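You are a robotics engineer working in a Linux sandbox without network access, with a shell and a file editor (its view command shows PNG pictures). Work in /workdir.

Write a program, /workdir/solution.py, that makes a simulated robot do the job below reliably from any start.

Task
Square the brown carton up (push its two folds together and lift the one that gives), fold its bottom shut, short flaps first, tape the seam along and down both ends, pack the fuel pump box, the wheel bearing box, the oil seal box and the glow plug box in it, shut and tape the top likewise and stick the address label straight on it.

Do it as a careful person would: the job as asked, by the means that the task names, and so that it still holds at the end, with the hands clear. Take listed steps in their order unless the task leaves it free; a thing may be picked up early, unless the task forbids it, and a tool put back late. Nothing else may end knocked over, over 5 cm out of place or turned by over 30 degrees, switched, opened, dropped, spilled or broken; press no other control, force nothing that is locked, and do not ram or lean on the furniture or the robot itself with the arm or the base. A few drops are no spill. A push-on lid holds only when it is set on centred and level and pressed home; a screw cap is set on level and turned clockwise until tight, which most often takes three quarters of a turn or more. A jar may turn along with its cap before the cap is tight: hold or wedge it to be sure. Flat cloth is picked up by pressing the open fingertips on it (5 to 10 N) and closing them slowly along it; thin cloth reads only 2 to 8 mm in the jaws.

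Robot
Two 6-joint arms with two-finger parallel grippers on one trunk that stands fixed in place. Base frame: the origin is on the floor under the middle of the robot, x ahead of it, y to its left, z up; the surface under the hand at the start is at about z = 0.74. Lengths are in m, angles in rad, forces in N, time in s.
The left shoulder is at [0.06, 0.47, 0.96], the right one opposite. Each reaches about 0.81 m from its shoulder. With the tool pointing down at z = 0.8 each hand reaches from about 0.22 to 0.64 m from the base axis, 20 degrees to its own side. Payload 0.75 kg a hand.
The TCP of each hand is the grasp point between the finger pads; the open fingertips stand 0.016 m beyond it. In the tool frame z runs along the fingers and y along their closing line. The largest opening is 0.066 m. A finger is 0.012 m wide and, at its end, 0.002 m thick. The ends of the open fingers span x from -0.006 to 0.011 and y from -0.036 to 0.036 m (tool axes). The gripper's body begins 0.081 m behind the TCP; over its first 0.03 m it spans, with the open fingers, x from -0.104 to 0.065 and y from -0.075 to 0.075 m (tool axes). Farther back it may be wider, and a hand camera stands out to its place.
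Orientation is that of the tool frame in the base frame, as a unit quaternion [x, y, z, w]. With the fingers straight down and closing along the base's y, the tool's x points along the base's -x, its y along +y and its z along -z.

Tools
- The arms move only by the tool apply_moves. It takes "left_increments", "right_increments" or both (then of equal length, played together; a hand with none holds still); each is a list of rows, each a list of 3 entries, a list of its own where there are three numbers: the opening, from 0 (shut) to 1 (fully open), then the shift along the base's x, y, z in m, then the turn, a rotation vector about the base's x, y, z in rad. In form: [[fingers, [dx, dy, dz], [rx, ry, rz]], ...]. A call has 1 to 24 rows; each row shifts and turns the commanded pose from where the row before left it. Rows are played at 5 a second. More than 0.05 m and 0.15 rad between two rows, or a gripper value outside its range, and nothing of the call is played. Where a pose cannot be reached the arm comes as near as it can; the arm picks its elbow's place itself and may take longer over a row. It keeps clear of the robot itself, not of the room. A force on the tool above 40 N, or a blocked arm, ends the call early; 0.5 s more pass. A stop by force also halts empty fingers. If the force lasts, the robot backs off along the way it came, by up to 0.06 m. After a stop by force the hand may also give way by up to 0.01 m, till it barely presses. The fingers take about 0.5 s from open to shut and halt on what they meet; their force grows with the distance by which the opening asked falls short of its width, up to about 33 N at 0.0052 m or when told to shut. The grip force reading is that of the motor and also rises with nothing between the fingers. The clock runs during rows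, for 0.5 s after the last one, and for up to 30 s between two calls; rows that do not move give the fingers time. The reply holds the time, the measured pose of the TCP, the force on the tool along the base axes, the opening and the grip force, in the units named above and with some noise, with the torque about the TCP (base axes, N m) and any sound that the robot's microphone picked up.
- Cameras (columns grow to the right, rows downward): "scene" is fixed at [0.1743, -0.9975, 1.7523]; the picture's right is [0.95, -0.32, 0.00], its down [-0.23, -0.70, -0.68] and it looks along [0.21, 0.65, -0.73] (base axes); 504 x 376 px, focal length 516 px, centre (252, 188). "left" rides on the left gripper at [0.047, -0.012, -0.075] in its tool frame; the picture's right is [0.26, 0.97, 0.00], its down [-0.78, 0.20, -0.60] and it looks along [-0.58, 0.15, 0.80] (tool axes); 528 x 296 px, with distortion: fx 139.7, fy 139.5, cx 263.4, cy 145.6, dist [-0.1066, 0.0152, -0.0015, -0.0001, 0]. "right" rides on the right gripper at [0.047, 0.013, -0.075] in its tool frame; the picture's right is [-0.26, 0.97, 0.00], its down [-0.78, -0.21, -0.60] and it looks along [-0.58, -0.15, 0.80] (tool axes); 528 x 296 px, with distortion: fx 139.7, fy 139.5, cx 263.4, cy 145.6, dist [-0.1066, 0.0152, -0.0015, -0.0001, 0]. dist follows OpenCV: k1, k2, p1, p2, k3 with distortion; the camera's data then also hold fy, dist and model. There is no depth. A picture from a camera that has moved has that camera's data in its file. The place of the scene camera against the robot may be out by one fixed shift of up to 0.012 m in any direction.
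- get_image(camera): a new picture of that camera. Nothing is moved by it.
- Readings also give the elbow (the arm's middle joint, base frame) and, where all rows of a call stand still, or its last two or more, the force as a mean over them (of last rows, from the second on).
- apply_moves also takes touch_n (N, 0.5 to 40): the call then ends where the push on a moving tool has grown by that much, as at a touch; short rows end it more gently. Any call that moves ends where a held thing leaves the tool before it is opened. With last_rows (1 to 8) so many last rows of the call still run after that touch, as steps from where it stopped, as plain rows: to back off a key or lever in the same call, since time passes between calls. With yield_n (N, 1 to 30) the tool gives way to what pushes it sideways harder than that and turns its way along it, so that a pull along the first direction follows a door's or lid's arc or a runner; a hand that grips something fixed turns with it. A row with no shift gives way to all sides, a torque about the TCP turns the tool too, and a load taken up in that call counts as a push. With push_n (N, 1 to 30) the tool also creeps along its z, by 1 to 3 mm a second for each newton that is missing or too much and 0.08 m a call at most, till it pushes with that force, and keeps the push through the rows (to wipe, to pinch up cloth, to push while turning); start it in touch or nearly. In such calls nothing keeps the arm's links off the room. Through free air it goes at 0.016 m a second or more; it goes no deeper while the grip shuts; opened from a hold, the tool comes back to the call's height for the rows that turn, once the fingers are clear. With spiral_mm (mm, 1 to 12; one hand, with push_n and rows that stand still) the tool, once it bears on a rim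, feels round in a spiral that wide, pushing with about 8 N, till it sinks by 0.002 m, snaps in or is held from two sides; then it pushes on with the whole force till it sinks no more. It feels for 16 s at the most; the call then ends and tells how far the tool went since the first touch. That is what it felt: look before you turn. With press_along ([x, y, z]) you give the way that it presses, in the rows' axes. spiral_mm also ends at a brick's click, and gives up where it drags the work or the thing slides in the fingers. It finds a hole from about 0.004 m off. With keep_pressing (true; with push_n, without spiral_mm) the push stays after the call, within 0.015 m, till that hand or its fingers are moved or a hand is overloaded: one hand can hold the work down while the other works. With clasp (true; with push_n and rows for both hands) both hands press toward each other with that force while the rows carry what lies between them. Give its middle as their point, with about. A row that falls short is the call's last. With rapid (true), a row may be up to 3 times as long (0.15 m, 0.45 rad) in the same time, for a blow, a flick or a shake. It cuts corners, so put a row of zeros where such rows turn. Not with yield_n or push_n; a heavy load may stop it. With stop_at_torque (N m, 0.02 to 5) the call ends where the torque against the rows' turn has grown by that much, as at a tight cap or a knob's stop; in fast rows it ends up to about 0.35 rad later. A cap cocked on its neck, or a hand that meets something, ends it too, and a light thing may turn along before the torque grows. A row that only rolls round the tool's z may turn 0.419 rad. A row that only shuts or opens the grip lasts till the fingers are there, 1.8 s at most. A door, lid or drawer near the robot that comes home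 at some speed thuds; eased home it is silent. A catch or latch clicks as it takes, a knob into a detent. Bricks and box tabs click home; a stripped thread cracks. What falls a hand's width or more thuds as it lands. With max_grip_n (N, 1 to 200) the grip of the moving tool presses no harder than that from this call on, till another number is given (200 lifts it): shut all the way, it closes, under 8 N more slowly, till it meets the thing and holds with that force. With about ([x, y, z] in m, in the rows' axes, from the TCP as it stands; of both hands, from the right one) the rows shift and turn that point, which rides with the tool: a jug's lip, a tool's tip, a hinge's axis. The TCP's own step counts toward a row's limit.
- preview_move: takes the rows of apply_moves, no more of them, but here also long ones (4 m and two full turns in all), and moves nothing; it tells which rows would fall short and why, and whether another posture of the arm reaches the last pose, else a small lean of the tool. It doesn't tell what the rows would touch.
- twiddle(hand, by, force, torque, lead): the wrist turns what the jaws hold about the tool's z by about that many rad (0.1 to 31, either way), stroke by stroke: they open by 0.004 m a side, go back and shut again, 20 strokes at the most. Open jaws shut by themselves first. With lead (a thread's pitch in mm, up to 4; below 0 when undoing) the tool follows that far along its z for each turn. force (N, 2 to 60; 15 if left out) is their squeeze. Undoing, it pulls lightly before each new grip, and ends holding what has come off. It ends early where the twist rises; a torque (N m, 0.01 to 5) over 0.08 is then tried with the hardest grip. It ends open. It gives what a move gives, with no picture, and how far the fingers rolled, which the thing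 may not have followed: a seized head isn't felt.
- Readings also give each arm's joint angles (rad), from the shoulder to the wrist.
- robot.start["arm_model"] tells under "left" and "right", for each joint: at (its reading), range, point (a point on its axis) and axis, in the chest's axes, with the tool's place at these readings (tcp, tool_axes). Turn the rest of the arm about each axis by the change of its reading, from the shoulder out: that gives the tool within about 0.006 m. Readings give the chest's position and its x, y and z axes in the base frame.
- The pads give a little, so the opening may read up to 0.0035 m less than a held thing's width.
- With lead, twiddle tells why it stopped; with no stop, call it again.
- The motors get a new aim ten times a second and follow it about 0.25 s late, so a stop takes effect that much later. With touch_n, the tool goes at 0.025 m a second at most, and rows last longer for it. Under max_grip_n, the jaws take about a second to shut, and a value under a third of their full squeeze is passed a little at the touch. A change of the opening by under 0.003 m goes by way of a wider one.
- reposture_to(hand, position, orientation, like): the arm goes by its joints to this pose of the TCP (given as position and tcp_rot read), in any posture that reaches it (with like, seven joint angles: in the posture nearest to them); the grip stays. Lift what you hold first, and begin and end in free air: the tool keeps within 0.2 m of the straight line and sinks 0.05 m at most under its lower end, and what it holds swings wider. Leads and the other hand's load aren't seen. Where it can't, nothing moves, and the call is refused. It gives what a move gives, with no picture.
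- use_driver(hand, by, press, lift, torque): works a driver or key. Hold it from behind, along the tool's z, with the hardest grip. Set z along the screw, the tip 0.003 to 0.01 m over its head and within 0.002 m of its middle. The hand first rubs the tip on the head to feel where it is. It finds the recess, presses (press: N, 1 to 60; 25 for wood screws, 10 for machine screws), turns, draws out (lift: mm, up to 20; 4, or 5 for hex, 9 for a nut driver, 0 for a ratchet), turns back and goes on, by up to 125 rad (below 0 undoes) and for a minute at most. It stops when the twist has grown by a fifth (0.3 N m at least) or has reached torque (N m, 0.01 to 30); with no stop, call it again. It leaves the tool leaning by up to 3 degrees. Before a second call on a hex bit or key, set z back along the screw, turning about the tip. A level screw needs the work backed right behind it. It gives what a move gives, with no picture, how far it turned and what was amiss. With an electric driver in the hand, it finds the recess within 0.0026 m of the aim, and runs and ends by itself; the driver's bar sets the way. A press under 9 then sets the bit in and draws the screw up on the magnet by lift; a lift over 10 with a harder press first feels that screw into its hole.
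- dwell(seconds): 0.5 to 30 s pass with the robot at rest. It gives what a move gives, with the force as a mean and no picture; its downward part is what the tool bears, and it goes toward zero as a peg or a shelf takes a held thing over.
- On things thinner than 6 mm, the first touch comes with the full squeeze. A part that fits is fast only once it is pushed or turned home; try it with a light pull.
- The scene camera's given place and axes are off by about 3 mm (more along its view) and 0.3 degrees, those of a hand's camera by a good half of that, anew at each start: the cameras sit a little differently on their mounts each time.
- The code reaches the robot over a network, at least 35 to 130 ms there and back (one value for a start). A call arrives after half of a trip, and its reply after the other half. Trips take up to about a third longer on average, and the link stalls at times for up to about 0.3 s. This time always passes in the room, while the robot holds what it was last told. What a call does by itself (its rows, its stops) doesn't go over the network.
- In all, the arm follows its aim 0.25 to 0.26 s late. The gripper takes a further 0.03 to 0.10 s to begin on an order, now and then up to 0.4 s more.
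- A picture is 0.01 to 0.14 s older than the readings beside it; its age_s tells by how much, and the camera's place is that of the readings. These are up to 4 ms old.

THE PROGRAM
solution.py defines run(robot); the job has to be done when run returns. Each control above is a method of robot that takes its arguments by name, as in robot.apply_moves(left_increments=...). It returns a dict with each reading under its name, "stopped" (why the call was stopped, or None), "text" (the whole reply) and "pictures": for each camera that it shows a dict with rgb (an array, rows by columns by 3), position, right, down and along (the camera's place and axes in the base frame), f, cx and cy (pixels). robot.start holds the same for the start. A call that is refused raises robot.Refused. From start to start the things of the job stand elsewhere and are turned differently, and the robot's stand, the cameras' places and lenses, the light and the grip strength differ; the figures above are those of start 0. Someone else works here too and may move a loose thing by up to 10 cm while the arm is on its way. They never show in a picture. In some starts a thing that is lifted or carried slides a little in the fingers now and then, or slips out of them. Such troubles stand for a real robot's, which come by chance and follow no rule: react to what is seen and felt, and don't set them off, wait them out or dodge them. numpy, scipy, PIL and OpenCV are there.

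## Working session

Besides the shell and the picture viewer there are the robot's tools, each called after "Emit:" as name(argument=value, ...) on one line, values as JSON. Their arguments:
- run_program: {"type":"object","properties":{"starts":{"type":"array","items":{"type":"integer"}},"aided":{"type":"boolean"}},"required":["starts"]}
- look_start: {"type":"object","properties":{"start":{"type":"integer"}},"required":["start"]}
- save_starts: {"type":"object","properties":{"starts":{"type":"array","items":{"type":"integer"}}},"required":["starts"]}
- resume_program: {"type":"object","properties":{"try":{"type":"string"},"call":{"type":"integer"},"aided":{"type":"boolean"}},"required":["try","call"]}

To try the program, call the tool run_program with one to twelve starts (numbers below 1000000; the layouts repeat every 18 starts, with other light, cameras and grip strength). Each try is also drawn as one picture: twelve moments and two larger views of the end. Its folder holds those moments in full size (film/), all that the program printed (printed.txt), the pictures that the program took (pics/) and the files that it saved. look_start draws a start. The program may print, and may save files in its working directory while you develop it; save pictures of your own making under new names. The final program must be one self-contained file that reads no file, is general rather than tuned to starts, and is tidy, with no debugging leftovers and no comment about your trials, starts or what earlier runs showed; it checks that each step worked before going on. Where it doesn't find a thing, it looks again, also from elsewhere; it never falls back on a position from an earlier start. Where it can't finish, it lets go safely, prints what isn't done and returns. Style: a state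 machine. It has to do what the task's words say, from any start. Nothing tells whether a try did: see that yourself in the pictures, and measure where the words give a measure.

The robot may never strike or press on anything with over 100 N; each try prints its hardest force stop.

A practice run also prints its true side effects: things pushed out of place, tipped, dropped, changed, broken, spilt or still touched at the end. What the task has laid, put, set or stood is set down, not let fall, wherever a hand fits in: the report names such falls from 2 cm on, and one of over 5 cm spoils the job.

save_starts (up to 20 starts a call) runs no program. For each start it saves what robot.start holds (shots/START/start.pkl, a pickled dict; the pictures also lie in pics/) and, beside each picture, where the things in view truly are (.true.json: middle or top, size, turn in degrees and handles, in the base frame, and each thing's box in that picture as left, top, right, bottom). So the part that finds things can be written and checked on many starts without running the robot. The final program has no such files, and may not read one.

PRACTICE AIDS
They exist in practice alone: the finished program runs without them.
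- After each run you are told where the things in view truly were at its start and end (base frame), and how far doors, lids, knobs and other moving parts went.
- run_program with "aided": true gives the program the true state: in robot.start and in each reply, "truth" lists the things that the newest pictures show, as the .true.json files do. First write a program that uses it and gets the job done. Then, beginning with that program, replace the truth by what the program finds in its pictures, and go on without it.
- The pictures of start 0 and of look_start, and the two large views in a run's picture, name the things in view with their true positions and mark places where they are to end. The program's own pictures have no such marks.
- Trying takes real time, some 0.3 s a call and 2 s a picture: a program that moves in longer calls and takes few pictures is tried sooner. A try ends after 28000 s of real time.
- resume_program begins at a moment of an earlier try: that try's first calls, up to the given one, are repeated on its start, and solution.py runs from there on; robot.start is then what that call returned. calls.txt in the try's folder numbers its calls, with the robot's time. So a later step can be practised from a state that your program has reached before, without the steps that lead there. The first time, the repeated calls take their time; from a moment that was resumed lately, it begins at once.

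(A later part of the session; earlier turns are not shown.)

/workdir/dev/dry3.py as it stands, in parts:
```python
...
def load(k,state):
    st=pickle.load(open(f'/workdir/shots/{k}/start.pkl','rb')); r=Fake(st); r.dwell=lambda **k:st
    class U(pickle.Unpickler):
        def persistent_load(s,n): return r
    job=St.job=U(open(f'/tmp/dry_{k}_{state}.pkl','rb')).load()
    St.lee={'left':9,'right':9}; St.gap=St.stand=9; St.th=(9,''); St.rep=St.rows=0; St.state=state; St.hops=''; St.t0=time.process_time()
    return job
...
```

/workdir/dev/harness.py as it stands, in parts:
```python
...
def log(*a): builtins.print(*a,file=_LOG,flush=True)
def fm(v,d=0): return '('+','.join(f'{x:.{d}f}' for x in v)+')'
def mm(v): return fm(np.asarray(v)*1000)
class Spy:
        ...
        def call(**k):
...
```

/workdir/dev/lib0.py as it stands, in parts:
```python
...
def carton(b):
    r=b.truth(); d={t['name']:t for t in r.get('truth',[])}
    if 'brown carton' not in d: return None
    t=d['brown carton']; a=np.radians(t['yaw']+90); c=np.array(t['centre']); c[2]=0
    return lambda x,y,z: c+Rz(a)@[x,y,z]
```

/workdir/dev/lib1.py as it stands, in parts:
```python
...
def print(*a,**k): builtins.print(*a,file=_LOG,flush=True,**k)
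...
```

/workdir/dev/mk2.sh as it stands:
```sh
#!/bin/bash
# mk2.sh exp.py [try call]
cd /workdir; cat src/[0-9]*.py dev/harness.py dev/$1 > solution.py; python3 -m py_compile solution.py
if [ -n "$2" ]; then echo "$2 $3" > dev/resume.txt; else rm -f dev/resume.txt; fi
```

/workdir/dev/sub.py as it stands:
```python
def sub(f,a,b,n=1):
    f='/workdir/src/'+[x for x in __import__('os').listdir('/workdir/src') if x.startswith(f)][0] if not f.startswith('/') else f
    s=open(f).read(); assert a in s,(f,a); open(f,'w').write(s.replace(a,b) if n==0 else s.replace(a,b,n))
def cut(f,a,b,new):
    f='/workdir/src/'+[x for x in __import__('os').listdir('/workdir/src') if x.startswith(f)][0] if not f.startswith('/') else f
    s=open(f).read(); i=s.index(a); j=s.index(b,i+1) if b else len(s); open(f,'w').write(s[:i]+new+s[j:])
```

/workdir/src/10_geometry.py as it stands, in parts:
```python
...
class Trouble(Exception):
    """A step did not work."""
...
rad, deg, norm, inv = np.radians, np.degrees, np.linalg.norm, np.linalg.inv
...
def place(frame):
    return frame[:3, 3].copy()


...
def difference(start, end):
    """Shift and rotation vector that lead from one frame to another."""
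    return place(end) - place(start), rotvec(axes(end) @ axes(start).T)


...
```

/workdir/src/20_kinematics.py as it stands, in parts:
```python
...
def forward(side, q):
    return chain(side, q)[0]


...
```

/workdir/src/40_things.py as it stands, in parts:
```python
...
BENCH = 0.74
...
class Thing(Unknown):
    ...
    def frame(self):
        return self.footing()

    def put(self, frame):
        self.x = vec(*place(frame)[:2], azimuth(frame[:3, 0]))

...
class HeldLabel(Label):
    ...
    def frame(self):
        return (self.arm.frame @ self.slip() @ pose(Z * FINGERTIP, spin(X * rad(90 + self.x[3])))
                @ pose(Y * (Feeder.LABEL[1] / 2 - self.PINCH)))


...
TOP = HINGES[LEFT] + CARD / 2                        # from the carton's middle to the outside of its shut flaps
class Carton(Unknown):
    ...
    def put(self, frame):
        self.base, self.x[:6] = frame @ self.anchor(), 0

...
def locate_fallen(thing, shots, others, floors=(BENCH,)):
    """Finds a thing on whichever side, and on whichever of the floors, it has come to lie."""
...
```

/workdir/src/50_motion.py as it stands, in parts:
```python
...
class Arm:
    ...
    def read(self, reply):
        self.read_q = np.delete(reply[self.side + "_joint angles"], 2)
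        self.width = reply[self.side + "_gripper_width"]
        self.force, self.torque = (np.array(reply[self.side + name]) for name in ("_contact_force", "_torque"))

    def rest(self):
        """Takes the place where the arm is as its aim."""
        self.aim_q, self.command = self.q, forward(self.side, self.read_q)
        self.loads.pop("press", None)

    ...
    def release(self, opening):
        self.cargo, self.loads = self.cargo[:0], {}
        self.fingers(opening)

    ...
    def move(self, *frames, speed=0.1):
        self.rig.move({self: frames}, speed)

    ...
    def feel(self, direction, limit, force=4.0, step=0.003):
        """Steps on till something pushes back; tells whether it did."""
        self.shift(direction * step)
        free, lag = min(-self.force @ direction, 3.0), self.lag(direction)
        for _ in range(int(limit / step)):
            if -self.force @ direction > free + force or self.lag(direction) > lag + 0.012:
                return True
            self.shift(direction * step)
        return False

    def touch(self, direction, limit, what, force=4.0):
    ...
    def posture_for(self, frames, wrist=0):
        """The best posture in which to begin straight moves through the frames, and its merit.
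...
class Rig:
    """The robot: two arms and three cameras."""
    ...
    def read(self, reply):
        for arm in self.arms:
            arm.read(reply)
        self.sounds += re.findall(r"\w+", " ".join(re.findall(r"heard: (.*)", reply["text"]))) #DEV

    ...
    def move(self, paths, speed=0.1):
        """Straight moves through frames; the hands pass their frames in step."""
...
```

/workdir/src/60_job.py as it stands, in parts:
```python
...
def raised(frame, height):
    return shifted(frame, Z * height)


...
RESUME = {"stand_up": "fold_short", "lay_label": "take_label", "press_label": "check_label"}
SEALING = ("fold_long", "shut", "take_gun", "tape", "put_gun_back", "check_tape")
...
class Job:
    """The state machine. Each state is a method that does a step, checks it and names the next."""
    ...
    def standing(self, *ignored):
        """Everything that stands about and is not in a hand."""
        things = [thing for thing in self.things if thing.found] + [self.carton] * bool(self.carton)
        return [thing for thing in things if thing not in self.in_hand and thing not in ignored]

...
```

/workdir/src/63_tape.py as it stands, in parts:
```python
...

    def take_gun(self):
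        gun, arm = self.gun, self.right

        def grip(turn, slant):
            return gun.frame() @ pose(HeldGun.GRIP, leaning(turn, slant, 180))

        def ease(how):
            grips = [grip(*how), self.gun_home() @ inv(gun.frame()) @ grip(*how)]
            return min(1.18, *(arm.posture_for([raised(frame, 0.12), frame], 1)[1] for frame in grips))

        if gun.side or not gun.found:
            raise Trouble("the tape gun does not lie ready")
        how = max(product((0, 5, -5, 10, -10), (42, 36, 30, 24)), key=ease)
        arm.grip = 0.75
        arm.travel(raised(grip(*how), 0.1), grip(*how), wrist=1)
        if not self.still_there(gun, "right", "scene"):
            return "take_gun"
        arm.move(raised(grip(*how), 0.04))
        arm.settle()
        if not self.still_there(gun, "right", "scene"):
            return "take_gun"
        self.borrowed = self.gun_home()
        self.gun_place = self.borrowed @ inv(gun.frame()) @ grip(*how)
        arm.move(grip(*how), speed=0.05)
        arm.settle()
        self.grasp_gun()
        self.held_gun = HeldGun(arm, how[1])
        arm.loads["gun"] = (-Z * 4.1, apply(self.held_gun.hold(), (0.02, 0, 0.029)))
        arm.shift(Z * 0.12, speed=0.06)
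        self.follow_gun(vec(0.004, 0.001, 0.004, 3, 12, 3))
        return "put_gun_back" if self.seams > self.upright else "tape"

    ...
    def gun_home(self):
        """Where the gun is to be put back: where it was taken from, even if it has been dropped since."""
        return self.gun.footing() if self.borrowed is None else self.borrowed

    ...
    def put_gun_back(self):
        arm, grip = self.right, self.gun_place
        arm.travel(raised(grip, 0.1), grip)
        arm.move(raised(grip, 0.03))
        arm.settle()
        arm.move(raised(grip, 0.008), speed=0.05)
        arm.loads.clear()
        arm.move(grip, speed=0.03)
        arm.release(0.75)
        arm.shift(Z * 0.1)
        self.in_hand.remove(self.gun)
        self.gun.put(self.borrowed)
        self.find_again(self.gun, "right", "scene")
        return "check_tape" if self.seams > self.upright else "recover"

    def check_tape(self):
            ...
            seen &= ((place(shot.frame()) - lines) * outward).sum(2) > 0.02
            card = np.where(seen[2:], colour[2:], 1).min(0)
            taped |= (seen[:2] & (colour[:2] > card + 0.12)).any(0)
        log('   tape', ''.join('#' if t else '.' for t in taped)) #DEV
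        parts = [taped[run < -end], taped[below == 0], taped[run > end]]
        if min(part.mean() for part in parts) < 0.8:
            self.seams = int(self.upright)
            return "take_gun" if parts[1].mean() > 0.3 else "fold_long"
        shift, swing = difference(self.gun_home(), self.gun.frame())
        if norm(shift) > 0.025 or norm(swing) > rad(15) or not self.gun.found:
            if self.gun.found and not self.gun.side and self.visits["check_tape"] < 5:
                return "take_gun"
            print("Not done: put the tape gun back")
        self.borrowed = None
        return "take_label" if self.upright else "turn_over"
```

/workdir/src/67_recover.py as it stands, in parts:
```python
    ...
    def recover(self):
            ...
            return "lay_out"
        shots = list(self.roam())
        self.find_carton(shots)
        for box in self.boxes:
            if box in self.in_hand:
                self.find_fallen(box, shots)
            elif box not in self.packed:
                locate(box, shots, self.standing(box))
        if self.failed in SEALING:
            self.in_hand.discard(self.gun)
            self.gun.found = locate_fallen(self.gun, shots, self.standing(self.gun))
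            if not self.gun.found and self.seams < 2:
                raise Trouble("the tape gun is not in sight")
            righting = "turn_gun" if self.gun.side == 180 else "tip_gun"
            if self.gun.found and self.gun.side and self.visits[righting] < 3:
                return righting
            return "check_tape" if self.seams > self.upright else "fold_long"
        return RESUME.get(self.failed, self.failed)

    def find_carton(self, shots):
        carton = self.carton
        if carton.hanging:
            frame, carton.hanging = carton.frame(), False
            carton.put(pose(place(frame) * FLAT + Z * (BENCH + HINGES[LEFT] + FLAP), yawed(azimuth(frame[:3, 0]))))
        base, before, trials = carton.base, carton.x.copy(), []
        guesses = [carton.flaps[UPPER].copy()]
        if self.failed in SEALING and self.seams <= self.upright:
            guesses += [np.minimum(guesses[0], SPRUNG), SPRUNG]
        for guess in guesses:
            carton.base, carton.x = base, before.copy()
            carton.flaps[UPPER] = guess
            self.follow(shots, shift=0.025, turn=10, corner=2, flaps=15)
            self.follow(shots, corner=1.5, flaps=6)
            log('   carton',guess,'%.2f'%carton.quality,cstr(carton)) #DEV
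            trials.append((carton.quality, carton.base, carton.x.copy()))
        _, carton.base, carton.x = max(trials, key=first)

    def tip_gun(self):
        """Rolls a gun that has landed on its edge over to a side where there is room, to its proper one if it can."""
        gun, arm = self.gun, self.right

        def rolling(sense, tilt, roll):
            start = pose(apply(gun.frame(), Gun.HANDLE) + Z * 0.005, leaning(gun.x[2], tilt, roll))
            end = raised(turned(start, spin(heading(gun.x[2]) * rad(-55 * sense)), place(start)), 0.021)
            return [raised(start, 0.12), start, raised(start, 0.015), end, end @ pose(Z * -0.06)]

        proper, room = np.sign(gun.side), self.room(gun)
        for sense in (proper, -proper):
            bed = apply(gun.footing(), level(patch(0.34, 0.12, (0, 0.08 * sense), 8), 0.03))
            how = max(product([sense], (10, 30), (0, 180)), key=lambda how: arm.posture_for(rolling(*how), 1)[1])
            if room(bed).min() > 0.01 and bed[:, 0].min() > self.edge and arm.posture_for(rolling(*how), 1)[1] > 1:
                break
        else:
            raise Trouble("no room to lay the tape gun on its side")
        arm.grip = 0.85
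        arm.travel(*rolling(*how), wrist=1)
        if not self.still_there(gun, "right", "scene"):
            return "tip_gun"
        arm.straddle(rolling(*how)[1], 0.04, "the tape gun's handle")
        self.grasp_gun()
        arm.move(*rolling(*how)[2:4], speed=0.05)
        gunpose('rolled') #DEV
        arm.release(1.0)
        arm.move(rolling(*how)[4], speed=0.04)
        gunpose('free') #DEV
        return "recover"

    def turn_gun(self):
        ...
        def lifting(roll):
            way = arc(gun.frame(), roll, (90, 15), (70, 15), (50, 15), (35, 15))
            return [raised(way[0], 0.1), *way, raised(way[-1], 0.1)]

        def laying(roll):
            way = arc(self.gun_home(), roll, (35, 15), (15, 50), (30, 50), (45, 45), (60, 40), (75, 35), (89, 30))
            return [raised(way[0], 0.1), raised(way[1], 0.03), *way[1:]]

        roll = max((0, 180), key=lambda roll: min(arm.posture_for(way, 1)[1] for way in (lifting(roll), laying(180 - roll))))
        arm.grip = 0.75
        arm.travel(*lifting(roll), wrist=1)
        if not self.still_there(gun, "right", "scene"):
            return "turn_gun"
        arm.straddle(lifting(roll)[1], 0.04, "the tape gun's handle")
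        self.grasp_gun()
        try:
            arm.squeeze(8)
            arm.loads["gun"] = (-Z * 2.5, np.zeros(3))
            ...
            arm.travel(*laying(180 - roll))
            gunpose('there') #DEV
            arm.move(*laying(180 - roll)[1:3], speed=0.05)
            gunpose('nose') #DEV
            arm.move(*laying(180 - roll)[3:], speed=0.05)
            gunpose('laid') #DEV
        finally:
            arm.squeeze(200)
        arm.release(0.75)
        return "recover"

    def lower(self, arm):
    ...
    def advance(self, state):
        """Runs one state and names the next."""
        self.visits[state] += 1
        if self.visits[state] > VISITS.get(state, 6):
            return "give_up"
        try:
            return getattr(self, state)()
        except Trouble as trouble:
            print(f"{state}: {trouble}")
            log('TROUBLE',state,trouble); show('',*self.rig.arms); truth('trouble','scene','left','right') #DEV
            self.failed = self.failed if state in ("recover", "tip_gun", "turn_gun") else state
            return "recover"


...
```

```bash
cd /workdir; sed -n '478,492p' runs/102_start23/calls.txt | cut -c1-260; echo; sed -n '910,920p' runs/098_start16/calls.txt | cut -c1-260; python3 - <<'E'
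import pickle,numpy as np
exec(open('/workdir/dev/ana.py').read())
for run,a,b in (('102_start23',474,489),('098_start16',906,918),('095_start27',1140,1160)):
    for c in pickle.load(open(f'runs/{run}/calls.pkl','rb')):
        if a<=c[0]<=b and c[2]=='right': f=forward('right',c[8]); print(run,c[0],c[1][:5],mm(place(f)),fm(f[:3,2],2),fm(c[9]),fm(c[10],2),c[11])
E
grep -n "thud\|left the tool" runs/095_start27/log.txt runs/098_*/log.txt | cut -c1-120
```

```text
478 643.9 s apply_moves
479 646.6 s apply_moves
480 647.8 s apply_moves
481 649.0 s apply_moves
482 652.1 s apply_moves
483 653.3 s reposture_to
484 656.1 s apply_moves
485 659.2 s apply_moves
486 664.6 s apply_moves
487 666.1 s apply_moves
488 666.9 s apply_moves
489 667.0 s get_image
490 667.0 s get_image
491 667.1 s get_image
492 668.0 s apply_moves

910 1215.6 s apply_moves
911 1216.8 s apply_moves
912 1219.5 s apply_moves
913 1220.8 s reposture_to
914 1225.1 s apply_moves
915 1230.2 s apply_moves
916 1235.5 s apply_moves
917 1236.4 s apply_moves
918 1236.6 s get_image
919 1236.7 s get_image
920 1236.8 s get_image
102_start23 474 apply (201,-62,1045) (0.70,0.44,-0.56) (-6,8,1) (0.53,0.72,-0.10) 641.4
102_start23 477 apply (200,-63,1042) (0.70,0.44,-0.57) (-4,5,1) (0.15,0.43,-0.11) 642.9
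102_start23 478 apply (185,-52,1035) (0.71,0.40,-0.58) (-0,-2,-5) (0.14,0.11,0.07) 643.9
102_start23 479 apply (179,-47,1157) (0.73,0.40,-0.55) (0,-3,-7) (0.21,0.18,-0.03) 646.6
102_start23 485 apply (301,-153,1229) (0.62,0.40,-0.68) (0,-0,-5) (0.00,0.05,0.01) 659.2
102_start23 486 apply (454,-548,1064) (0.42,0.34,-0.84) (1,1,-3) (-0.35,0.01,0.02) 664.6
102_start23 487 apply (430,-642,1057) (0.58,0.35,-0.73) (1,0,1) (-0.02,0.04,0.03) 666.1
102_start23 488 apply (430,-642,1055) (0.58,0.36,-0.73) (-0,0,-1) (-0.03,-0.03,0.03) 666.9
098_start16 907 apply (212,-89,970) (0.64,0.53,-0.55) (-4,5,-1) (0.14,0.33,-0.08) 1210.6
098_start16 908 apply (195,-79,964) (0.66,0.49,-0.56) (0,-2,-3) (0.11,0.22,0.04) 1211.7
098_start16 909 apply (190,-76,1087) (0.70,0.48,-0.53) (-0,1,-6) (0.13,0.20,0.02) 1214.3
098_start16 915 apply (418,-118,1102) (0.47,0.62,-0.63) (-2,-2,-6) (-0.29,-0.13,0.05) 1230.2
098_start16 916 apply (476,-517,871) (0.65,0.10,-0.75) (0,-0,1) (-0.01,-0.02,0.03) 1235.5
098_start16 917 apply (473,-515,861) (0.64,0.10,-0.76) (1,0,-0) (0.00,0.00,-0.04) 1236.4
095_start27 1142 apply (213,-122,976) (0.65,0.23,-0.72) (-3,4,-2) (-0.01,0.35,-0.03) 1475.6
095_start27 1143 apply (192,-109,970) (0.66,0.20,-0.72) (1,-3,-4) (0.06,0.20,0.05) 1476.6
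095_start27 1144 apply (181,-96,1093) (0.69,0.20,-0.70) (-0,2,-6) (0.14,0.22,0.01) 1479.2
095_start27 1150 apply (229,-109,1181) (0.59,0.45,-0.67) (0,1,-4) (-0.09,0.08,0.00) 1491.9
095_start27 1151 apply (463,-414,1028) (0.50,0.36,-0.79) (0,-0,-2) (-0.30,0.11,0.07) 1497.0
095_start27 1152 apply (404,-600,903) (0.64,0.20,-0.75) (-0,-1,0) (-0.04,0.03,0.09) 1500.2
095_start27 1153 apply (403,-597,890) (0.63,0.21,-0.74) (0,0,-2) (-0.03,-0.03,0.01) 1501.3
runs/095_start27/log.txt:507:      NOTE #1153 stopped in row 3 (right hand): the held thing left the tool; the commanded
runs/095_start27/log.txt:508:TROUBLE put_gun_back a move was cut short (stopped in row 3 (right hand): the held thing le
runs/098_start16/log.txt:103:      NOTE #514 stopped in row 4 (right hand): the held thing left the tool; the commanded 
runs/098_start16/log.txt:104:TROUBLE pack a move was cut short (stopped in row 4 (right hand): the held thing left the t
runs/098_start16/log.txt:187:      NOTE #916 heard: thud
runs/098_start16/log.txt:188:      NOTE #917 stopped in row 2 (right hand): the held thing left the tool; the commanded 
runs/098_start16/log.txt:189:TROUBLE put_gun_back a move was cut short (stopped in row 2 (right hand): the held thing le
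runs/098_start16/log.txt:322:sounds {'thud', 'rip', 'snap'}
runs/098_start21/log.txt:81:      NOTE #406 stopped in row 4 (left hand): the held thing left the tool; the commanded po
runs/098_start21/log.txt:82:TROUBLE pack a move was cut short (stopped in row 4 (left hand): the held thing left the too
runs/098_start27/log.txt:126:      NOTE #597 stopped in row 1 (left hand): the held thing left the tool; the commanded p
runs/098_start27/log.txt:127:TROUBLE pack a move was cut short (stopped in row 1 (left hand): the held thing left the to
runs/098_start6/log.txt:32:      NOTE #212 stopped in row 10 (right hand): the held thing left the tool; the commanded p
runs/098_start6/log.txt:33:TROUBLE take_gun a move was cut short (stopped in row 10 (right hand): the held thing left th
```

```bash
cd /workdir; cat > /tmp/e.py <<'E'
exec(open('/workdir/dev/sub.py').read())
sub('63','''    def take_gun(self):
        gun, arm = self.gun, self.right
''','''    def take_gun(self):
        return "tape" if self.lift_gun() else "take_gun"

    def lift_gun(self):
        """Tells whether the gun was still where it had been seen."""
        gun, arm = self.gun, self.right
''')
sub('63','''        if gun.side or not gun.found:
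            raise Trouble("the tape gun does not lie ready")
''','')
sub('63','''            return "take_gun"
        arm.move(raised(grip(*how), 0.04))''','''            return False
        arm.move(raised(grip(*how), 0.04))''')
sub('63','''            return "take_gun"
        self.borrowed =''','''            return False
        self.borrowed =''')
sub('63','''        return "put_gun_back" if self.seams > self.upright else "tape"''','        return True')
sub('63','''        self.gun.put(self.borrowed)
''','''        self.gun.put(self.borrowed)
        self.gun.floor = BENCH
''')
cut('63','        shift, swing = difference(self.gun_home()','        self.borrowed = None','')
cut('67','        if self.failed in SEALING:\n            self.in_hand.discard','    def find_carton','''        return self.find_gun(shots) if self.failed in SEALING else RESUME.get(self.failed, self.failed)

    def find_gun(self, shots):
        """Names the step that brings the gun nearer to its place, or else the one with which the sealing goes on."""
        gun, home = self.gun, self.gun_home()
        self.in_hand.discard(gun)
        gun.found = locate_fallen(gun, shots, self.standing(gun), (BENCH, place(self.carton.frame())[2] + TOP))
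        shift, swing = difference(home, gun.frame())
        if not gun.found or norm(shift) > 0.025 or norm(swing) > rad(15):
            step = {0: "fetch_gun", 180: "turn_gun"}.get(gun.side, "tip_gun")
            if gun.found and self.visits[step] < 4:
                self.borrowed = home
                return step
            if self.seams < 2 and (gun.side or not gun.found):
                raise Trouble("the tape gun does not lie ready")
            print("Not done: put the tape gun back")
        return "check_tape" if self.seams > self.upright else "fold_long"

    def fetch_gun(self):
        return "put_gun_back" if self.lift_gun() else "fetch_gun"

''')
sub('67','state in ("recover", "tip_gun", "turn_gun")','state in ("recover", "fetch_gun", "tip_gun", "turn_gun")')
sub('67','''        roll = max((0, 180), key=lambda roll: min(arm.posture_for(way, 1)[1] for way in (lifting(roll), laying(180 - roll))))
        arm.grip = 0.75''','''        def ease(roll):
            return min(arm.posture_for(way, 1)[1] for way in (lifting(roll), laying(180 - roll)))

        roll, arm.grip = max((0, 180), key=ease), 0.75''')
sub('67','''        arm.release(0.75)
        return "recover"''','''        arm.release(0.75)
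        gun.floor = BENCH
        return "recover"''')
sub('67','''        gun.floor = BENCH
        return "recover"''','''        return "recover"''')
E
python3 /tmp/e.py; cat src/67_recover.py | sed -n 1,60p
```

```text
    # -------- when a step fails

    def recover(self):
        """Frees the hands, finds out where things are now and names the step to go on with."""
        right = self.right
        if self.failed == "lift" and right.width > 0.0006:
            self.lower(right)
        for arm in self.rig.arms:
            arm.back_off()
        if len(right.cargo) and self.gun in self.in_hand and not self.gun.side:
            self.park(self.left)
            return "put_gun_back"
        if len(right.cargo) and self.carton and self.carton.hanging:
            if self.failed == "square_up":
                right.travel(SHOWN)
            return self.failed
        if len(self.left.cargo) and self.failed == "lay_label" and self.visits["lay_label"] % 2:
            return "lay_label"
        for arm in self.rig.arms:
            if len(arm.cargo):
                self.lower(arm)
            self.park(arm)
        if self.failed == "survey":
            return "survey"
        if not self.carton or self.carton.hanging and self.failed != "stand_up":
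            self.carton = None
            self.search(self.flat)
            return "lay_out"
        shots = list(self.roam())
        self.find_carton(shots)
        for box in self.boxes:
            if box in self.in_hand:
                self.find_fallen(box, shots)
            elif box not in self.packed:
                locate(box, shots, self.standing(box))
        return self.find_gun(shots) if self.failed in SEALING else RESUME.get(self.failed, self.failed)

    def find_gun(self, shots):
        """Names the step that brings the gun nearer to its place, or else the one with which the sealing goes on."""
        gun, home = self.gun, self.gun_home()
        self.in_hand.discard(gun)
        gun.found = locate_fallen(gun, shots, self.standing(gun), (BENCH, place(self.carton.frame())[2] + TOP))
        shift, swing = difference(home, gun.frame())
        if not gun.found or norm(shift) > 0.025 or norm(swing) > rad(15):
            step = {0: "fetch_gun", 180: "turn_gun"}.get(gun.side, "tip_gun")
            if gun.found and self.visits[step] < 4:
                self.borrowed = home
                return step
            if self.seams < 2 and (gun.side or not gun.found):
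                raise Trouble("the tape gun does not lie ready")
            print("Not done: put the tape gun back")
        return "check_tape" if self.seams > self.upright else "fold_long"

    def fetch_gun(self):
        return "put_gun_back" if self.lift_gun() else "fetch_gun"

    def find_carton(self, shots):
        carton = self.carton
        if carton.hanging:
            frame, carton.hanging = carton.frame(), False
```

```bash
cd /workdir; cat >> dev/harness.py <<'E'
def light():
    global gunlog,labellog,truth
    full=truth; gunlog=labellog=lambda *a:None
    truth=lambda tag='',*c: full(tag,*c) if tag=='trouble' else None
def chaos(robot,boxes=2,guns=1,rates=(110,160)):
    """drops what is carried at random rows"""
    rng=np.random.default_rng(int(abs(robot.start['left_position'][0])*1e6+np.asarray(robot.start['pictures']['scene']['rgb']).sum()))
    left={'box':[rng.integers(5,rates[0]*2) for _ in range(boxes)],'gun':[rng.integers(5,rates[1]*2) for _ in range(guns)]}
    adv=Job.advance; call=Rig.call; st={'state':None}
    def advance(s,state):
        st['state']=state; return adv(s,state)
    def call2(s,arms,control,**k):
        kind={'pack':'box','take_gun':'gun','tape':'gun','put_gun_back':'gun'}.get(st['state'])
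        for a in arms:
            key=a.side+'_increments'
            if kind and left[kind] and key in k and len(a.cargo) and 'press' not in a.loads:
                if len(k[key])<left[kind][0]: left[kind][0]-=len(k[key]); continue
                m=max(left[kind].pop(0),1)
                k={x:v[:m]+[[0.95 if x==key else v[0][0],[0,0,0],[0,0,0]]]*4+[[v[0][0],[0,0,0],[0,0,0]]]*4 for x,v in k.items()}
                for i in range(0,len(k[key]),24): s.read(control(**{x:v[i:i+24] for x,v in k.items()}))
                for b in arms: b.rest()
                log('   INJECTED',st['state'],mm(place(a.frame)),fm(a.frame[:3,2],2))
                raise Trouble('injected slip')
        return call(s,arms,control,**k)
    Job.advance,Rig.call=advance,call2
_lf=locate_fallen
def locate_fallen(t,*a,**k):
    r=_lf(t,*a,**k); d=SPY.truth.get({'tape gun':'red tape gun'}.get(t.name,t.name)) or {}
    log('   FALLEN',t.name,r,'%.2f'%t.quality,getattr(t,'side',None) if isinstance(t,Gun) else mm(t.size),mm([*t.x[:2],t.floor]),'%.0f'%t.x[2],'TRUE',d.get('centre'),d.get('yaw'),'tilt',d.get('tilt')); return r
E
sed -i '/log(.   fallen.,thing.name/d' src/40_things.py
echo "def run(robot): light(); chaos(robot); steps(robot)" > dev/x7.py; dev/mk2.sh x7.py; cat dev/brief.py
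```

```text
"""one line a start, with troubles"""
import glob,os,re,sys
n=sys.argv[1] if len(sys.argv)>1 else sorted(os.listdir('/workdir/runs'))[-1][:3]
for d in sorted(glob.glob(f'/workdir/runs/{n}_*'),key=lambda d:int(d.split('start')[-1])):
    L=open(d+'/log.txt').read().split('\n'); st=[l.split() for l in L if l.startswith('===')]; k=int(d.split('start')[-1])
    g=lambda p:[m.group(1) for l in L if (m:=re.search(p,l))]
    print(os.path.basename(d),f'L{k%18}',st and ' '.join(st[-1][1:]),'| hops',len(g('( hop )')),'drag',len(g('( drag )')),'wide',len(g('( wide )')),'| tape',[t.count('.') for t in g(r'^   tape (\S+)')],'| label',g(r'^   label .*\) (\S{1,5})'),'| down',[max([int(x) for x in g(r'down\? \w+ '+w+r'.*,(-?\d+)\)')],default=None) for w in('a short','the first','the second','the seam')])
    last=''
    for l in L:
        if l.startswith('==='): last=l.split()[4]
        if l.startswith('TROUBLE'): print('     @'+last,l[8:150])
    p=open(d+'/printed.txt').read()
    if 'Traceback' in p or 'Not done' in p: print('    ',p.strip().split('\n')[-1][:200])
```

Emit:
run_program(starts=[54,55,57,58,59,61,62,63,64,65,66,67], aided=true)

```text
start 54: the program ran to its end; ended at 1763 s after 1382 calls; force stops 0; side effects: none; picture: runs/103_start54/film.png
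truly, at the start (base frame, m): fuel pump box middle [0.496, 0.192, 0.76], turned 41.0 degrees; brown carton inside top [0.406, -0.223, 0.818], turned -90.0 degrees; wheel bearing box middle [0.351, 0.012, 0.752], turned -42.0 degrees; oil seal box middle [0.542, -0.032, 0.756], turned -82.0 degrees; glow plug box middle [0.384, 0.192, 0.754], turned -143.0 degrees; address label middle [0.61, 0.083, 0.815], turned -90.0 degrees; brown carton front bottom flap middle [0.362, -0.223, 0.742], turned to 0.0 degrees (shut 90.0, open 0.0); brown carton left bottom flap middle [0.366, -0.188, 0.748], turned to 0.0 degrees (shut 90.0, open 0.0); brown carton left wall middle [0.451, -0.188, 0.748], turned to 2.0 degrees (shut 90.0, open 0.0); brown carton back bottom flap middle [0.362, -0.373, 0.751], turned to 0.0 degrees (shut 90.0, open 0.0); brown carton back wall middle [0.451, -0.373, 0.751], turned to 178.0 degrees (shut 90.0, open 0.0); brown carton right bottom flap middle [0.366, -0.408, 0.744], turned to -0.0 degrees (shut 90.0, open 0.0); brown carton right wall middle [0.45, -0.408, 0.744], turned to 2.0 degrees (shut 90.0, open 0.0); brown carton left top flap middle [0.536, -0.188, 0.748], turned to 0.0 degrees (shut 90.0, open 0.0); brown carton front top flap middle [0.54, -0.223, 0.742], turned to 0.0 degrees (shut 90.0, open 0.0); brown carton back top flap middle [0.539, -0.373, 0.751], turned to 0.0 degrees (shut 90.0, open 0.0)
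truly, at the end (base frame, m): brown carton middle [0.441, -0.127, 0.792], turned -32.0 degrees; address label middle [0.535, 0.12, 0.779], turned -85.0 degrees; brown carton right top flap middle [0.464, -0.234, 0.839], turned to 89.9 degrees (shut 90.0, open 0.0); brown carton back top flap middle [0.385, -0.228, 0.843], turned to 90.1 degrees (shut 90.0, open 0.0); brown carton front top flap middle [0.42, -0.159, 0.843], turned to 90.3 degrees (shut 90.0, open 0.0); brown carton right wall middle [0.498, -0.253, 0.792], turned to 87.5 degrees (shut 90.0, open 0.0); brown carton back wall middle [0.365, -0.261, 0.792], turned to 92.5 degrees (shut 90.0, open 0.0); brown carton left top flap middle [0.341, -0.154, 0.839], turned to 89.9 degrees (shut 90.0, open 0.0); brown carton left wall middle [0.308, -0.135, 0.792], turned to 87.5 degrees (shut 90.0, open 0.0); red tape gun middle [0.52, -0.593, 0.769], turned 11.0 degrees; label feeder middle [0.636, 0.083, 0.777], turned -90.0 degrees
truly, parts that move: brown carton front bottom flap turns from 90 (shut) to 0 (open) degrees: 0 at the start, -4.1 to 90.4 on the way, 90 at the end; brown carton left bottom flap turns from 90 (shut) to 0 (open) degrees: 0 at the start, 0 to 129 on the way, 89.7 at the end; brown carton left wall turns from 90 (shut) to 0 (open) degrees: 2 at the start, 2 to 135 on the way, 87.5 at the end; brown carton back bottom flap turns from 90 (shut) to 0 (open) degrees: 0 at the start, -17.6 to 90.3 on the way, 90 at the end; brown carton back wall turns from 90 (shut) to 0 (open) degrees: 178 at the start, 45 to 178 on the way, 92.5 at the end; brown carton right bottom flap turns from 90 (shut) to 0 (open) degrees: -0 at the start, -0.1 to 113.2 on the way, 89.7 at the end; brown carton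 right wall turns from 90 (shut) to 0 (open) degrees: 2 at the start, 2 to 135 on the way, 87.5 at the end; brown carton left top flap turns from 90 (shut) to 0 (open) degrees: 0 at the start, -0.8 to 110.7 on the way, 89.9 at the end
pack: injected slip
pack: injected slip
tape: injected slip
lay_label: the label is not in the left hand
take_label: the address label is not in sight
take_label: the address label is not in sight
take_label: the address label is not in sight
take_label: the address label is not in sight
take_label: the address label is not in sight
Not done: stick the label straight on it

start 55: the program ran to its end; ended at 1597 s after 1235 calls; force stops 0; side effects: sp label is still touched; sp pump was dropped, not set down; fuel pump box was let fall 23 cm into its place; picture: runs/103_start55/film.png
truly, at the start (base frame, m): brown carton middle [0.425, -0.127, 0.742], turned -90.0 degrees; fuel pump box middle [0.378, 0.225, 0.76], turned -78.0 degrees; brown carton inside top [0.38, -0.127, 0.818], turned -90.0 degrees; wheel bearing box middle [0.574, 0.017, 0.752], turned 171.0 degrees; oil seal box middle [0.428, 0.103, 0.756], turned -112.0 degrees; glow plug box middle [0.301, 0.192, 0.754], turned -104.0 degrees; address label middle [0.56, 0.133, 0.815], turned -90.0 degrees; label feeder middle [0.586, 0.133, 0.777], turned -90.0 degrees; brown carton left bottom flap middle [0.34, -0.092, 0.748], turned to 0.0 degrees (shut 90.0, open 0.0); brown carton front bottom flap middle [0.336, -0.127, 0.742], turned to 0.0 degrees (shut 90.0, open 0.0); brown carton left wall middle [0.425, -0.092, 0.748], turned to 2.0 degrees (shut 90.0, open 0.0); brown carton back bottom flap middle [0.336, -0.277, 0.751],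 turned to 0.0 degrees (shut 90.0, open 0.0); brown carton back wall middle [0.425, -0.277, 0.751], turned to 178.0 degrees (shut 90.0, open 0.0); brown carton right bottom flap middle [0.34, -0.312, 0.744], turned to -0.0 degrees (shut 90.0, open 0.0); brown carton left top flap middle [0.51, -0.092, 0.748], turned to 0.0 degrees (shut 90.0, open 0.0); brown carton front top flap middle [0.514, -0.127, 0.742], turned to 0.0 degrees (shut 90.0, open 0.0)
truly, at the end (base frame, m): brown carton middle [0.428, -0.131, 0.792], turned -31.0 degrees; address label middle [0.342, 0.237, 0.996], turned -33.0 degrees; brown carton right top flap middle [0.454, -0.237, 0.839], turned to 89.8 degrees (shut 90.0, open 0.0); brown carton back top flap middle [0.374, -0.233, 0.843], turned to 90.1 degrees (shut 90.0, open 0.0); brown carton front top flap middle [0.408, -0.163, 0.843], turned to 90.1 degrees (shut 90.0, open 0.0); brown carton right wall middle [0.488, -0.255, 0.792], turned to 87.5 degrees (shut 90.0, open 0.0); brown carton back wall middle [0.355, -0.266, 0.792], turned to 92.5 degrees (shut 90.0, open 0.0); brown carton left top flap middle [0.329, -0.159, 0.839], turned to 89.8 degrees (shut 90.0, open 0.0); red tape gun middle [0.477, -0.542, 0.769], turned 10.0 degrees; label feeder middle [0.586, 0.133, 0.777], turned -90.0 degrees; brown carton left wall middle [0.295, -0.141, 0.792], turned to 87.5 degrees (shut 90.0, open 0.0)
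truly, parts that move: brown carton left bottom flap turns from 90 (shut) to 0 (open) degrees: 0 at the start, 0 to 115.1 on the way, 89.7 at the end; brown carton front bottom flap turns from 90 (shut) to 0 (open) degrees: 0 at the start, -3.8 to 90.3 on the way, 90 at the end; brown carton left wall turns from 90 (shut) to 0 (open) degrees: 2 at the start, 2 to 135 on the way, 87.5 at the end; brown carton back bottom flap turns from 90 (shut) to 0 (open) degrees: 0 at the start, -16.8 to 90.3 on the way, 90 at the end; brown carton back wall turns from 90 (shut) to 0 (open) degrees: 178 at the start, 45 to 178 on the way, 92.5 at the end; brown carton right bottom flap turns from 90 (shut) to 0 (open) degrees: -0 at the start, -0 to 112.7 on the way, 89.7 at the end; brown carton left top flap turns from 90 (shut) to 0 (open) degrees: 0 at the start, -0.4 to 113.8 on the way, 89.8 at the end; brown carton front top flap turns from 90 (shut) to 0 (open) degrees: 0 at the start, -32.1 to 90.4 on the way, 90.1 at the end
pack: injected slip
pack: injected slip
lay_label: the label is not in the left hand
lay_label: the label is not in the left hand
take_label: the address label is not in sight
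take_label: the address label is not in sight
take_label: the address label is not in sight
Not done: stick the label straight on it

start 57: the program ran to its end; ended at 2007 s after 1550 calls; force stops 0; side effects: none; picture: runs/103_start57/film.png
truly, at the start (base frame, m): fuel pump box middle [0.51, 0.195, 0.76], turned -82.0 degrees; brown carton inside top [0.458, -0.129, 0.818], turned -119.0 degrees; wheel bearing box middle [0.407, 0.069, 0.752], turned -130.0 degrees; oil seal box middle [0.516, 0.066, 0.756], turned -12.0 degrees; glow plug box middle [0.351, 0.204, 0.754], turned 145.0 degrees; address label middle [0.633, 0.178, 0.815], turned -110.0 degrees; brown carton back bottom flap middle [0.347, -0.239, 0.751], turned to 0.0 degrees (shut 90.0, open 0.0); brown carton front bottom flap middle [0.419, -0.108, 0.742], turned to 0.0 degrees (shut 90.0, open 0.0); brown carton left bottom flap middle [0.439, -0.079, 0.748], turned to 0.0 degrees (shut 90.0, open 0.0); brown carton back wall middle [0.425, -0.282, 0.751], turned to 178.0 degrees (shut 90.0, open 0.0); brown carton left wall middle [0.514, -0.12, 0.748], turned to 2.0 degrees (shut 90.0, open 0.0); brown carton right wall middle [0.408, -0.313, 0.744], turned to 2.0 degrees (shut 90.0, open 0.0); label feeder middle [0.658, 0.169, 0.777], turned -110.0 degrees
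truly, at the end (base frame, m): brown carton middle [0.445, -0.118, 0.792], turned -33.0 degrees; brown carton inside top [0.403, -0.182, 0.748], turned -33.0 degrees; address label middle [0.593, 0.23, 0.786], turned -110.0 degrees; red tape gun middle [0.539, -0.479, 0.769], turned 12.0 degrees; label feeder middle [0.658, 0.169, 0.777], turned -110.0 degrees; folded blue t-shirt middle [0.509, -0.897, 0.769], turned -89.0 degrees; brown carton back wall middle [0.366, -0.25, 0.792], turned to 92.5 degrees (shut 90.0, open 0.0); folded blue t-shirt middle [0.526, -0.892, 0.749], turned -91.0 degrees; brown carton back top flap middle [0.387, -0.218, 0.843], turned to 90.1 degrees (shut 90.0, open 0.0)
truly, parts that move: brown carton back bottom flap turns from 90 (shut) to 0 (open) degrees: 0 at the start, -26.3 to 90.3 on the way, 90 at the end; brown carton front bottom flap turns from 90 (shut) to 0 (open) degrees: 0 at the start, -5.8 to 90.4 on the way, 90 at the end; brown carton left bottom flap turns from 90 (shut) to 0 (open) degrees: 0 at the start, 0 to 114.3 on the way, 89.7 at the end; brown carton back wall turns from 90 (shut) to 0 (open) degrees: 178 at the start, 45 to 178 on the way, 92.5 at the end; brown carton left wall turns from 90 (shut) to 0 (open) degrees: 2 at the start, 2 to 135 on the way, 87.5 at the end; brown carton right wall turns from 90 (shut) to 0 (open) degrees: 2 at the start, 2 to 135 on the way, 87.5 at the end; brown carton back top flap turns from 90 (shut) to 0 (open) degrees: 0 at the start, -45.6 to 90.3 on the way, 90.1 at the end; brown carton front top flap turns from 90 (shut) to 0 (open) degrees: 0 at the start, -34.5 to 90.4 on the way, 90 at the end
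pack: injected slip
pack: injected slip
tape: injected slip
lay_label: the label is not in the left hand
take_label: the address label is not in sight
take_label: the address label is not in sight
take_label: the address label is not in sight
take_label: the address label is not in sight
take_label: the address label is not in sight
Not done: stick the label straight on it

start 58: the program ran to its end; ended at 1842 s after 1313 calls; force stops 0; side effects: sp gun on the floor; picture: runs/103_start58/film.png
truly, at the start (base frame, m): brown carton middle [0.475, -0.177, 0.742], turned -90.0 degrees; fuel pump box middle [0.499, 0.108, 0.76], turned -65.0 degrees; brown carton inside top [0.43, -0.177, 0.818], turned -90.0 degrees; wheel bearing box middle [0.361, -0.005, 0.752], turned 19.0 degrees; oil seal box middle [0.504, -0.023, 0.756], turned 6.0 degrees; glow plug box middle [0.37, 0.138, 0.754], turned -94.0 degrees; address label middle [0.61, 0.083, 0.815], turned -90.0 degrees; brown carton left bottom flap middle [0.39, -0.142, 0.748], turned to 0.0 degrees (shut 90.0, open 0.0); brown carton front bottom flap middle [0.386, -0.177, 0.742], turned to 0.0 degrees (shut 90.0, open 0.0); brown carton back bottom flap middle [0.386, -0.327, 0.751], turned to 0.0 degrees (shut 90.0, open 0.0); brown carton left wall middle [0.475, -0.142, 0.748], turned to 2.0 degrees (shut 90.0, open 0.0); brown carton back wall middle [0.475, -0.327, 0.751], turned to 178.0 degrees (shut 90.0, open 0.0); brown carton left top flap middle [0.56, -0.142, 0.748], turned to 0.0 degrees (shut 90.0, open 0.0); brown carton front top flap middle [0.564, -0.177, 0.742], turned to 0.0 degrees (shut 90.0, open 0.0); brown carton back top flap middle [0.564,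 -0.327, 0.751], turned to 0.0 degrees (shut 90.0, open 0.0)
truly, at the end (base frame, m): brown carton middle [0.444, -0.15, 0.792], turned -29.0 degrees; address label middle [0.61, 0.083, 0.815], turned -90.0 degrees; brown carton back top flap middle [0.393, -0.254, 0.843], turned to 90.1 degrees (shut 90.0, open 0.0); brown carton left top flap middle [0.345, -0.182, 0.839], turned to 90.0 degrees (shut 90.0, open 0.0); brown carton front top flap middle [0.425, -0.183, 0.843], turned to 90.3 degrees (shut 90.0, open 0.0); brown carton back wall middle [0.375, -0.287, 0.792], turned to 92.5 degrees (shut 90.0, open 0.0); brown carton left wall middle [0.311, -0.165, 0.792], turned to 87.5 degrees (shut 90.0, open 0.0)
truly, parts that move: brown carton left bottom flap turns from 90 (shut) to 0 (open) degrees: 0 at the start, 0 to 112.1 on the way, 89.7 at the end; brown carton front bottom flap turns from 90 (shut) to 0 (open) degrees: 0 at the start, -6 to 90.4 on the way, 90 at the end; brown carton back bottom flap turns from 90 (shut) to 0 (open) degrees: 0 at the start, -27 to 90.3 on the way, 90 at the end; brown carton left wall turns from 90 (shut) to 0 (open) degrees: 2 at the start, 2 to 135 on the way, 87.5 at the end; brown carton back wall turns from 90 (shut) to 0 (open) degrees: 178 at the start, 45 to 178 on the way, 92.5 at the end; brown carton left top flap turns from 90 (shut) to 0 (open) degrees: 0 at the start, -1.1 to 110.7 on the way, 90 at the end; brown carton front top flap turns from 90 (shut) to 0 (open) degrees: 0 at the start, -35.6 to 90.4 on the way, 90.3 at the end; brown carton back top flap turns from 90 (shut) to 0 (open) degrees: 0 at the start, -45.9 to 90.3 on the way, 90.1 at the end
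pack: injected slip
pack: injected slip
tape: injected slip
recover: the tape gun does not lie ready
recover: the tape gun does not lie ready
recover: the tape gun does not lie ready
recover: the tape gun does not lie ready
recover: the tape gun does not lie ready
recover: the tape gun does not lie ready
recover: the tape gun does not lie ready
recover: the tape gun does not lie ready
recover: the tape gun does not lie ready
recover: the tape gun does not lie ready
recover: the tape gun does not lie ready
recover: the tape gun does not lie ready
Not done: fold and tape its top, stick the label straight on it

start 59: the program ran to its end; ended at 1675 s after 1260 calls; force stops 0; side effects: none; picture: runs/103_start59/film.png
truly, at the start (base frame, m): fuel pump box middle [0.428, 0.136, 0.76], turned -9.0 degrees; brown carton inside top [0.38, -0.227, 0.818], turned -90.0 degrees; wheel bearing box middle [0.529, -0.08, 0.752], turned -93.0 degrees; oil seal box middle [0.429, -0.041, 0.756], turned -59.0 degrees; glow plug box middle [0.442, 0.051, 0.754], turned 169.0 degrees; address label middle [0.56, 0.033, 0.815], turned -90.0 degrees; brown carton left bottom flap middle [0.34, -0.192, 0.748], turned to 0.0 degrees (shut 90.0, open 0.0); brown carton front bottom flap middle [0.336, -0.227, 0.742], turned to 0.0 degrees (shut 90.0, open 0.0); brown carton left wall middle [0.425, -0.192, 0.748], turned to 2.0 degrees (shut 90.0, open 0.0); brown carton back bottom flap middle [0.336, -0.377, 0.751], turned to 0.0 degrees (shut 90.0, open 0.0); brown carton left top flap middle [0.51, -0.192, 0.748], turned to 0.0 degrees (shut 90.0, open 0.0); brown carton back wall middle [0.425, -0.377, 0.751], turned to 178.0 degrees (shut 90.0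, open 0.0); brown carton front top flap middle [0.514, -0.227, 0.742], turned to 0.0 degrees (shut 90.0, open 0.0); brown carton right bottom flap middle [0.34, -0.412, 0.744], turned to -0.0 degrees (shut 90.0, open 0.0); brown carton right wall middle [0.425, -0.412, 0.744], turned to 2.0 degrees (shut 90.0, open 0.0); brown carton back top flap middle [0.514, -0.377, 0.751], turned to 0.0 degrees (shut 90.0, open 0.0)
truly, at the end (base frame, m): brown carton middle [0.419, -0.146, 0.792], turned -29.0 degrees; brown carton inside top [0.382, -0.213, 0.748], turned -29.0 degrees; address label middle [0.48, 0.037, 0.74], turned -4.0 degrees; brown carton right top flap middle [0.449, -0.251, 0.839], turned to 89.7 degrees (shut 90.0, open 0.0); brown carton back top flap middle [0.369, -0.25, 0.843], turned to 89.9 degrees (shut 90.0, open 0.0); brown carton front top flap middle [0.401, -0.179, 0.843], turned to 89.8 degrees (shut 90.0, open 0.0); brown carton right wall middle [0.483, -0.268, 0.792], turned to 87.5 degrees (shut 90.0, open 0.0); brown carton back wall middle [0.35, -0.283, 0.792], turned to 92.5 degrees (shut 90.0, open 0.0); brown carton left top flap middle [0.321, -0.178, 0.839], turned to 89.7 degrees (shut 90.0, open 0.0); brown carton left wall middle [0.287, -0.161, 0.792], turned to 87.5 degrees (shut 90.0, open 0.0); label feeder middle [0.586, 0.033, 0.777], turned -90.0 degrees; red tape gun middle [0.474, -0.637, 0.769], turned 9.0 degrees; leaflet middle [0.804, -0.303, 0.873], turned -91.0 degrees
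truly, parts that move: brown carton left bottom flap turns from 90 (shut) to 0 (open) degrees: 0 at the start, 0 to 118.4 on the way, 89.7 at the end; brown carton front bottom flap turns from 90 (shut) to 0 (open) degrees: 0 at the start, -5.8 to 90.4 on the way, 90 at the end; brown carton left wall turns from 90 (shut) to 0 (open) degrees: 2 at the start, 2 to 135 on the way, 87.5 at the end; brown carton back bottom flap turns from 90 (shut) to 0 (open) degrees: 0 at the start, -25.6 to 90.3 on the way, 90 at the end; brown carton left top flap turns from 90 (shut) to 0 (open) degrees: 0 at the start, -1 to 110.6 on the way, 89.7 at the end; brown carton back wall turns from 90 (shut) to 0 (open) degrees: 178 at the start, 45 to 178 on the way, 92.5 at the end; brown carton front top flap turns from 90 (shut) to 0 (open) degrees: 0 at the start, -34.8 to 90.4 on the way, 89.8 at the end; brown carton right bottom flap turns from 90 (shut) to 0 (open) degrees: -0 at the start, -0.1 to 113.1 on the way, 89.7 at the end
pack: injected slip
pack: injected slip
lay_label: the label is not in the left hand
take_label: the address label is not in sight
take_label: the address label is not in sight
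take_label: the address label is not in sight
take_label: the address label is not in sight
take_label: the address label is not in sight
Not done: stick the label straight on it

start 61: the program ran to its end; ended at 952 s after 680 calls; force stops 0; side effects: none; picture: runs/103_start61/film.png
truly, at the start (base frame, m): fuel pump box middle [0.479, 0.196, 0.76], turned 88.0 degrees; brown carton inside top [0.374, -0.138, 0.818], turned -67.0 degrees; wheel bearing box middle [0.303, 0.066, 0.752], turned -91.0 degrees; oil seal box middle [0.476, 0.097, 0.756], turned 156.0 degrees; glow plug box middle [0.396, 0.1, 0.754], turned -90.0 degrees; address label middle [0.589, 0.177, 0.815], turned -89.0 degrees; brown carton left bottom flap middle [0.323, -0.122, 0.748], turned to 0.0 degrees (shut 90.0, open 0.0); brown carton front bottom flap middle [0.333, -0.155, 0.742], turned to 0.0 degrees (shut 90.0, open 0.0); brown carton left wall middle [0.401, -0.089, 0.748], turned to 2.0 degrees (shut 90.0, open 0.0); brown carton back bottom flap middle [0.391, -0.294, 0.751], turned to 0.0 degrees (shut 90.0, open 0.0); brown carton left top flap middle [0.479, -0.056, 0.748], turned to 0.0 degrees (shut 90.0, open 0.0); brown carton back wall middle [0.473, -0.259, 0.751], turned to 178.0 degrees (shut 90.0, open 0.0); brown carton right bottom flap middle [0.408, -0.324, 0.744], turned to -0.0 degrees (shut 90.0, open 0.0); brown carton front top flap middle [0.497, -0.086, 0.742], turned to 0.0 degrees (shut 90.0, open 0.0); label feeder middle [0.615, 0.177, 0.777], turned -89.0 degrees; brown carton back top flap middle [0.555, -0.225, 0.751], turned to 0.0 degrees (shut 90.0, open 0.0)
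truly, at the end (base frame, m): brown carton middle [0.355, -0.05, 0.866], turned 151.0 degrees; fuel pump box middle [0.479, 0.196, 0.76], turned 88.0 degrees; brown carton inside top [0.318, -0.117, 0.911], turned 151.0 degrees; wheel bearing box middle [0.303, 0.066, 0.752], turned -91.0 degrees; oil seal box middle [0.476, 0.097, 0.756], turned 156.0 degrees; glow plug box middle [0.396, 0.1, 0.754], turned -90.0 degrees; address label middle [0.589, 0.177, 0.815], turned -89.0 degrees; brown carton left bottom flap middle [0.38, -0.151, 0.914], turned to 88.7 degrees (shut 90.0, open 0.0); brown carton left wall middle [0.413, -0.171, 0.866], turned to 87.7 degrees (shut 90.0, open 0.0); brown carton back bottom flap middle [0.29, -0.155, 0.94], turned to 52.9 degrees (shut 90.0, open 0.0); red tape gun middle [0.598, -0.357, 0.789], turned 117.0 degrees; brown carton back wall middle [0.275, -0.182, 0.866], turned to 92.3 degrees (shut 90.0, open 0.0); brown carton front bottom flap middle [0.34, -0.077, 0.94], turned to 52.9 degrees (shut 90.0, open 0.0); brown carton left top flap middle [0.412, -0.17, 0.782], turned to 1.4 degrees (shut 90.0, open 0.0); label feeder middle [0.615, 0.177, 0.777], turned -89.0 degrees; brown carton right bottom flap middle [0.25, -0.081, 0.914], turned to 88.7 degrees (shut 90.0, open 0.0)
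truly, parts that move: brown carton left bottom flap turns from 90 (shut) to 0 (open) degrees: 0 at the start, 0 to 112.9 on the way, 88.7 at the end; brown carton front bottom flap turns from 90 (shut) to 0 (open) degrees: 0 at the start, -5.6 to 90.4 on the way, 52.9 at the end; brown carton left wall turns from 90 (shut) to 0 (open) degrees: 2 at the start, 2 to 135 on the way, 87.7 at the end; brown carton back bottom flap turns from 90 (shut) to 0 (open) degrees: 0 at the start, -25.2 to 90.3 on the way, 52.9 at the end; brown carton left top flap turns from 90 (shut) to 0 (open) degrees: 0 at the start, -1 to 2.5 on the way, 1.4 at the end; brown carton back wall turns from 90 (shut) to 0 (open) degrees: 178 at the start, 45 to 178 on the way, 92.3 at the end; brown carton right bottom flap turns from 90 (shut) to 0 (open) degrees: -0 at the start, -0 to 112.8 on the way, 88.7 at the end; brown carton front top flap turns from 90 (shut) to 0 (open) degrees: 0 at the start, -1.7 to 2.5 on the way, 1.4 at the end
tape: injected slip
put_gun_back: a move was cut short (stopped in row 11 (right hand): the held thing left the tool; the commanded pose is now the measured one)
tip_gun: no room to lay the tape gun on its side
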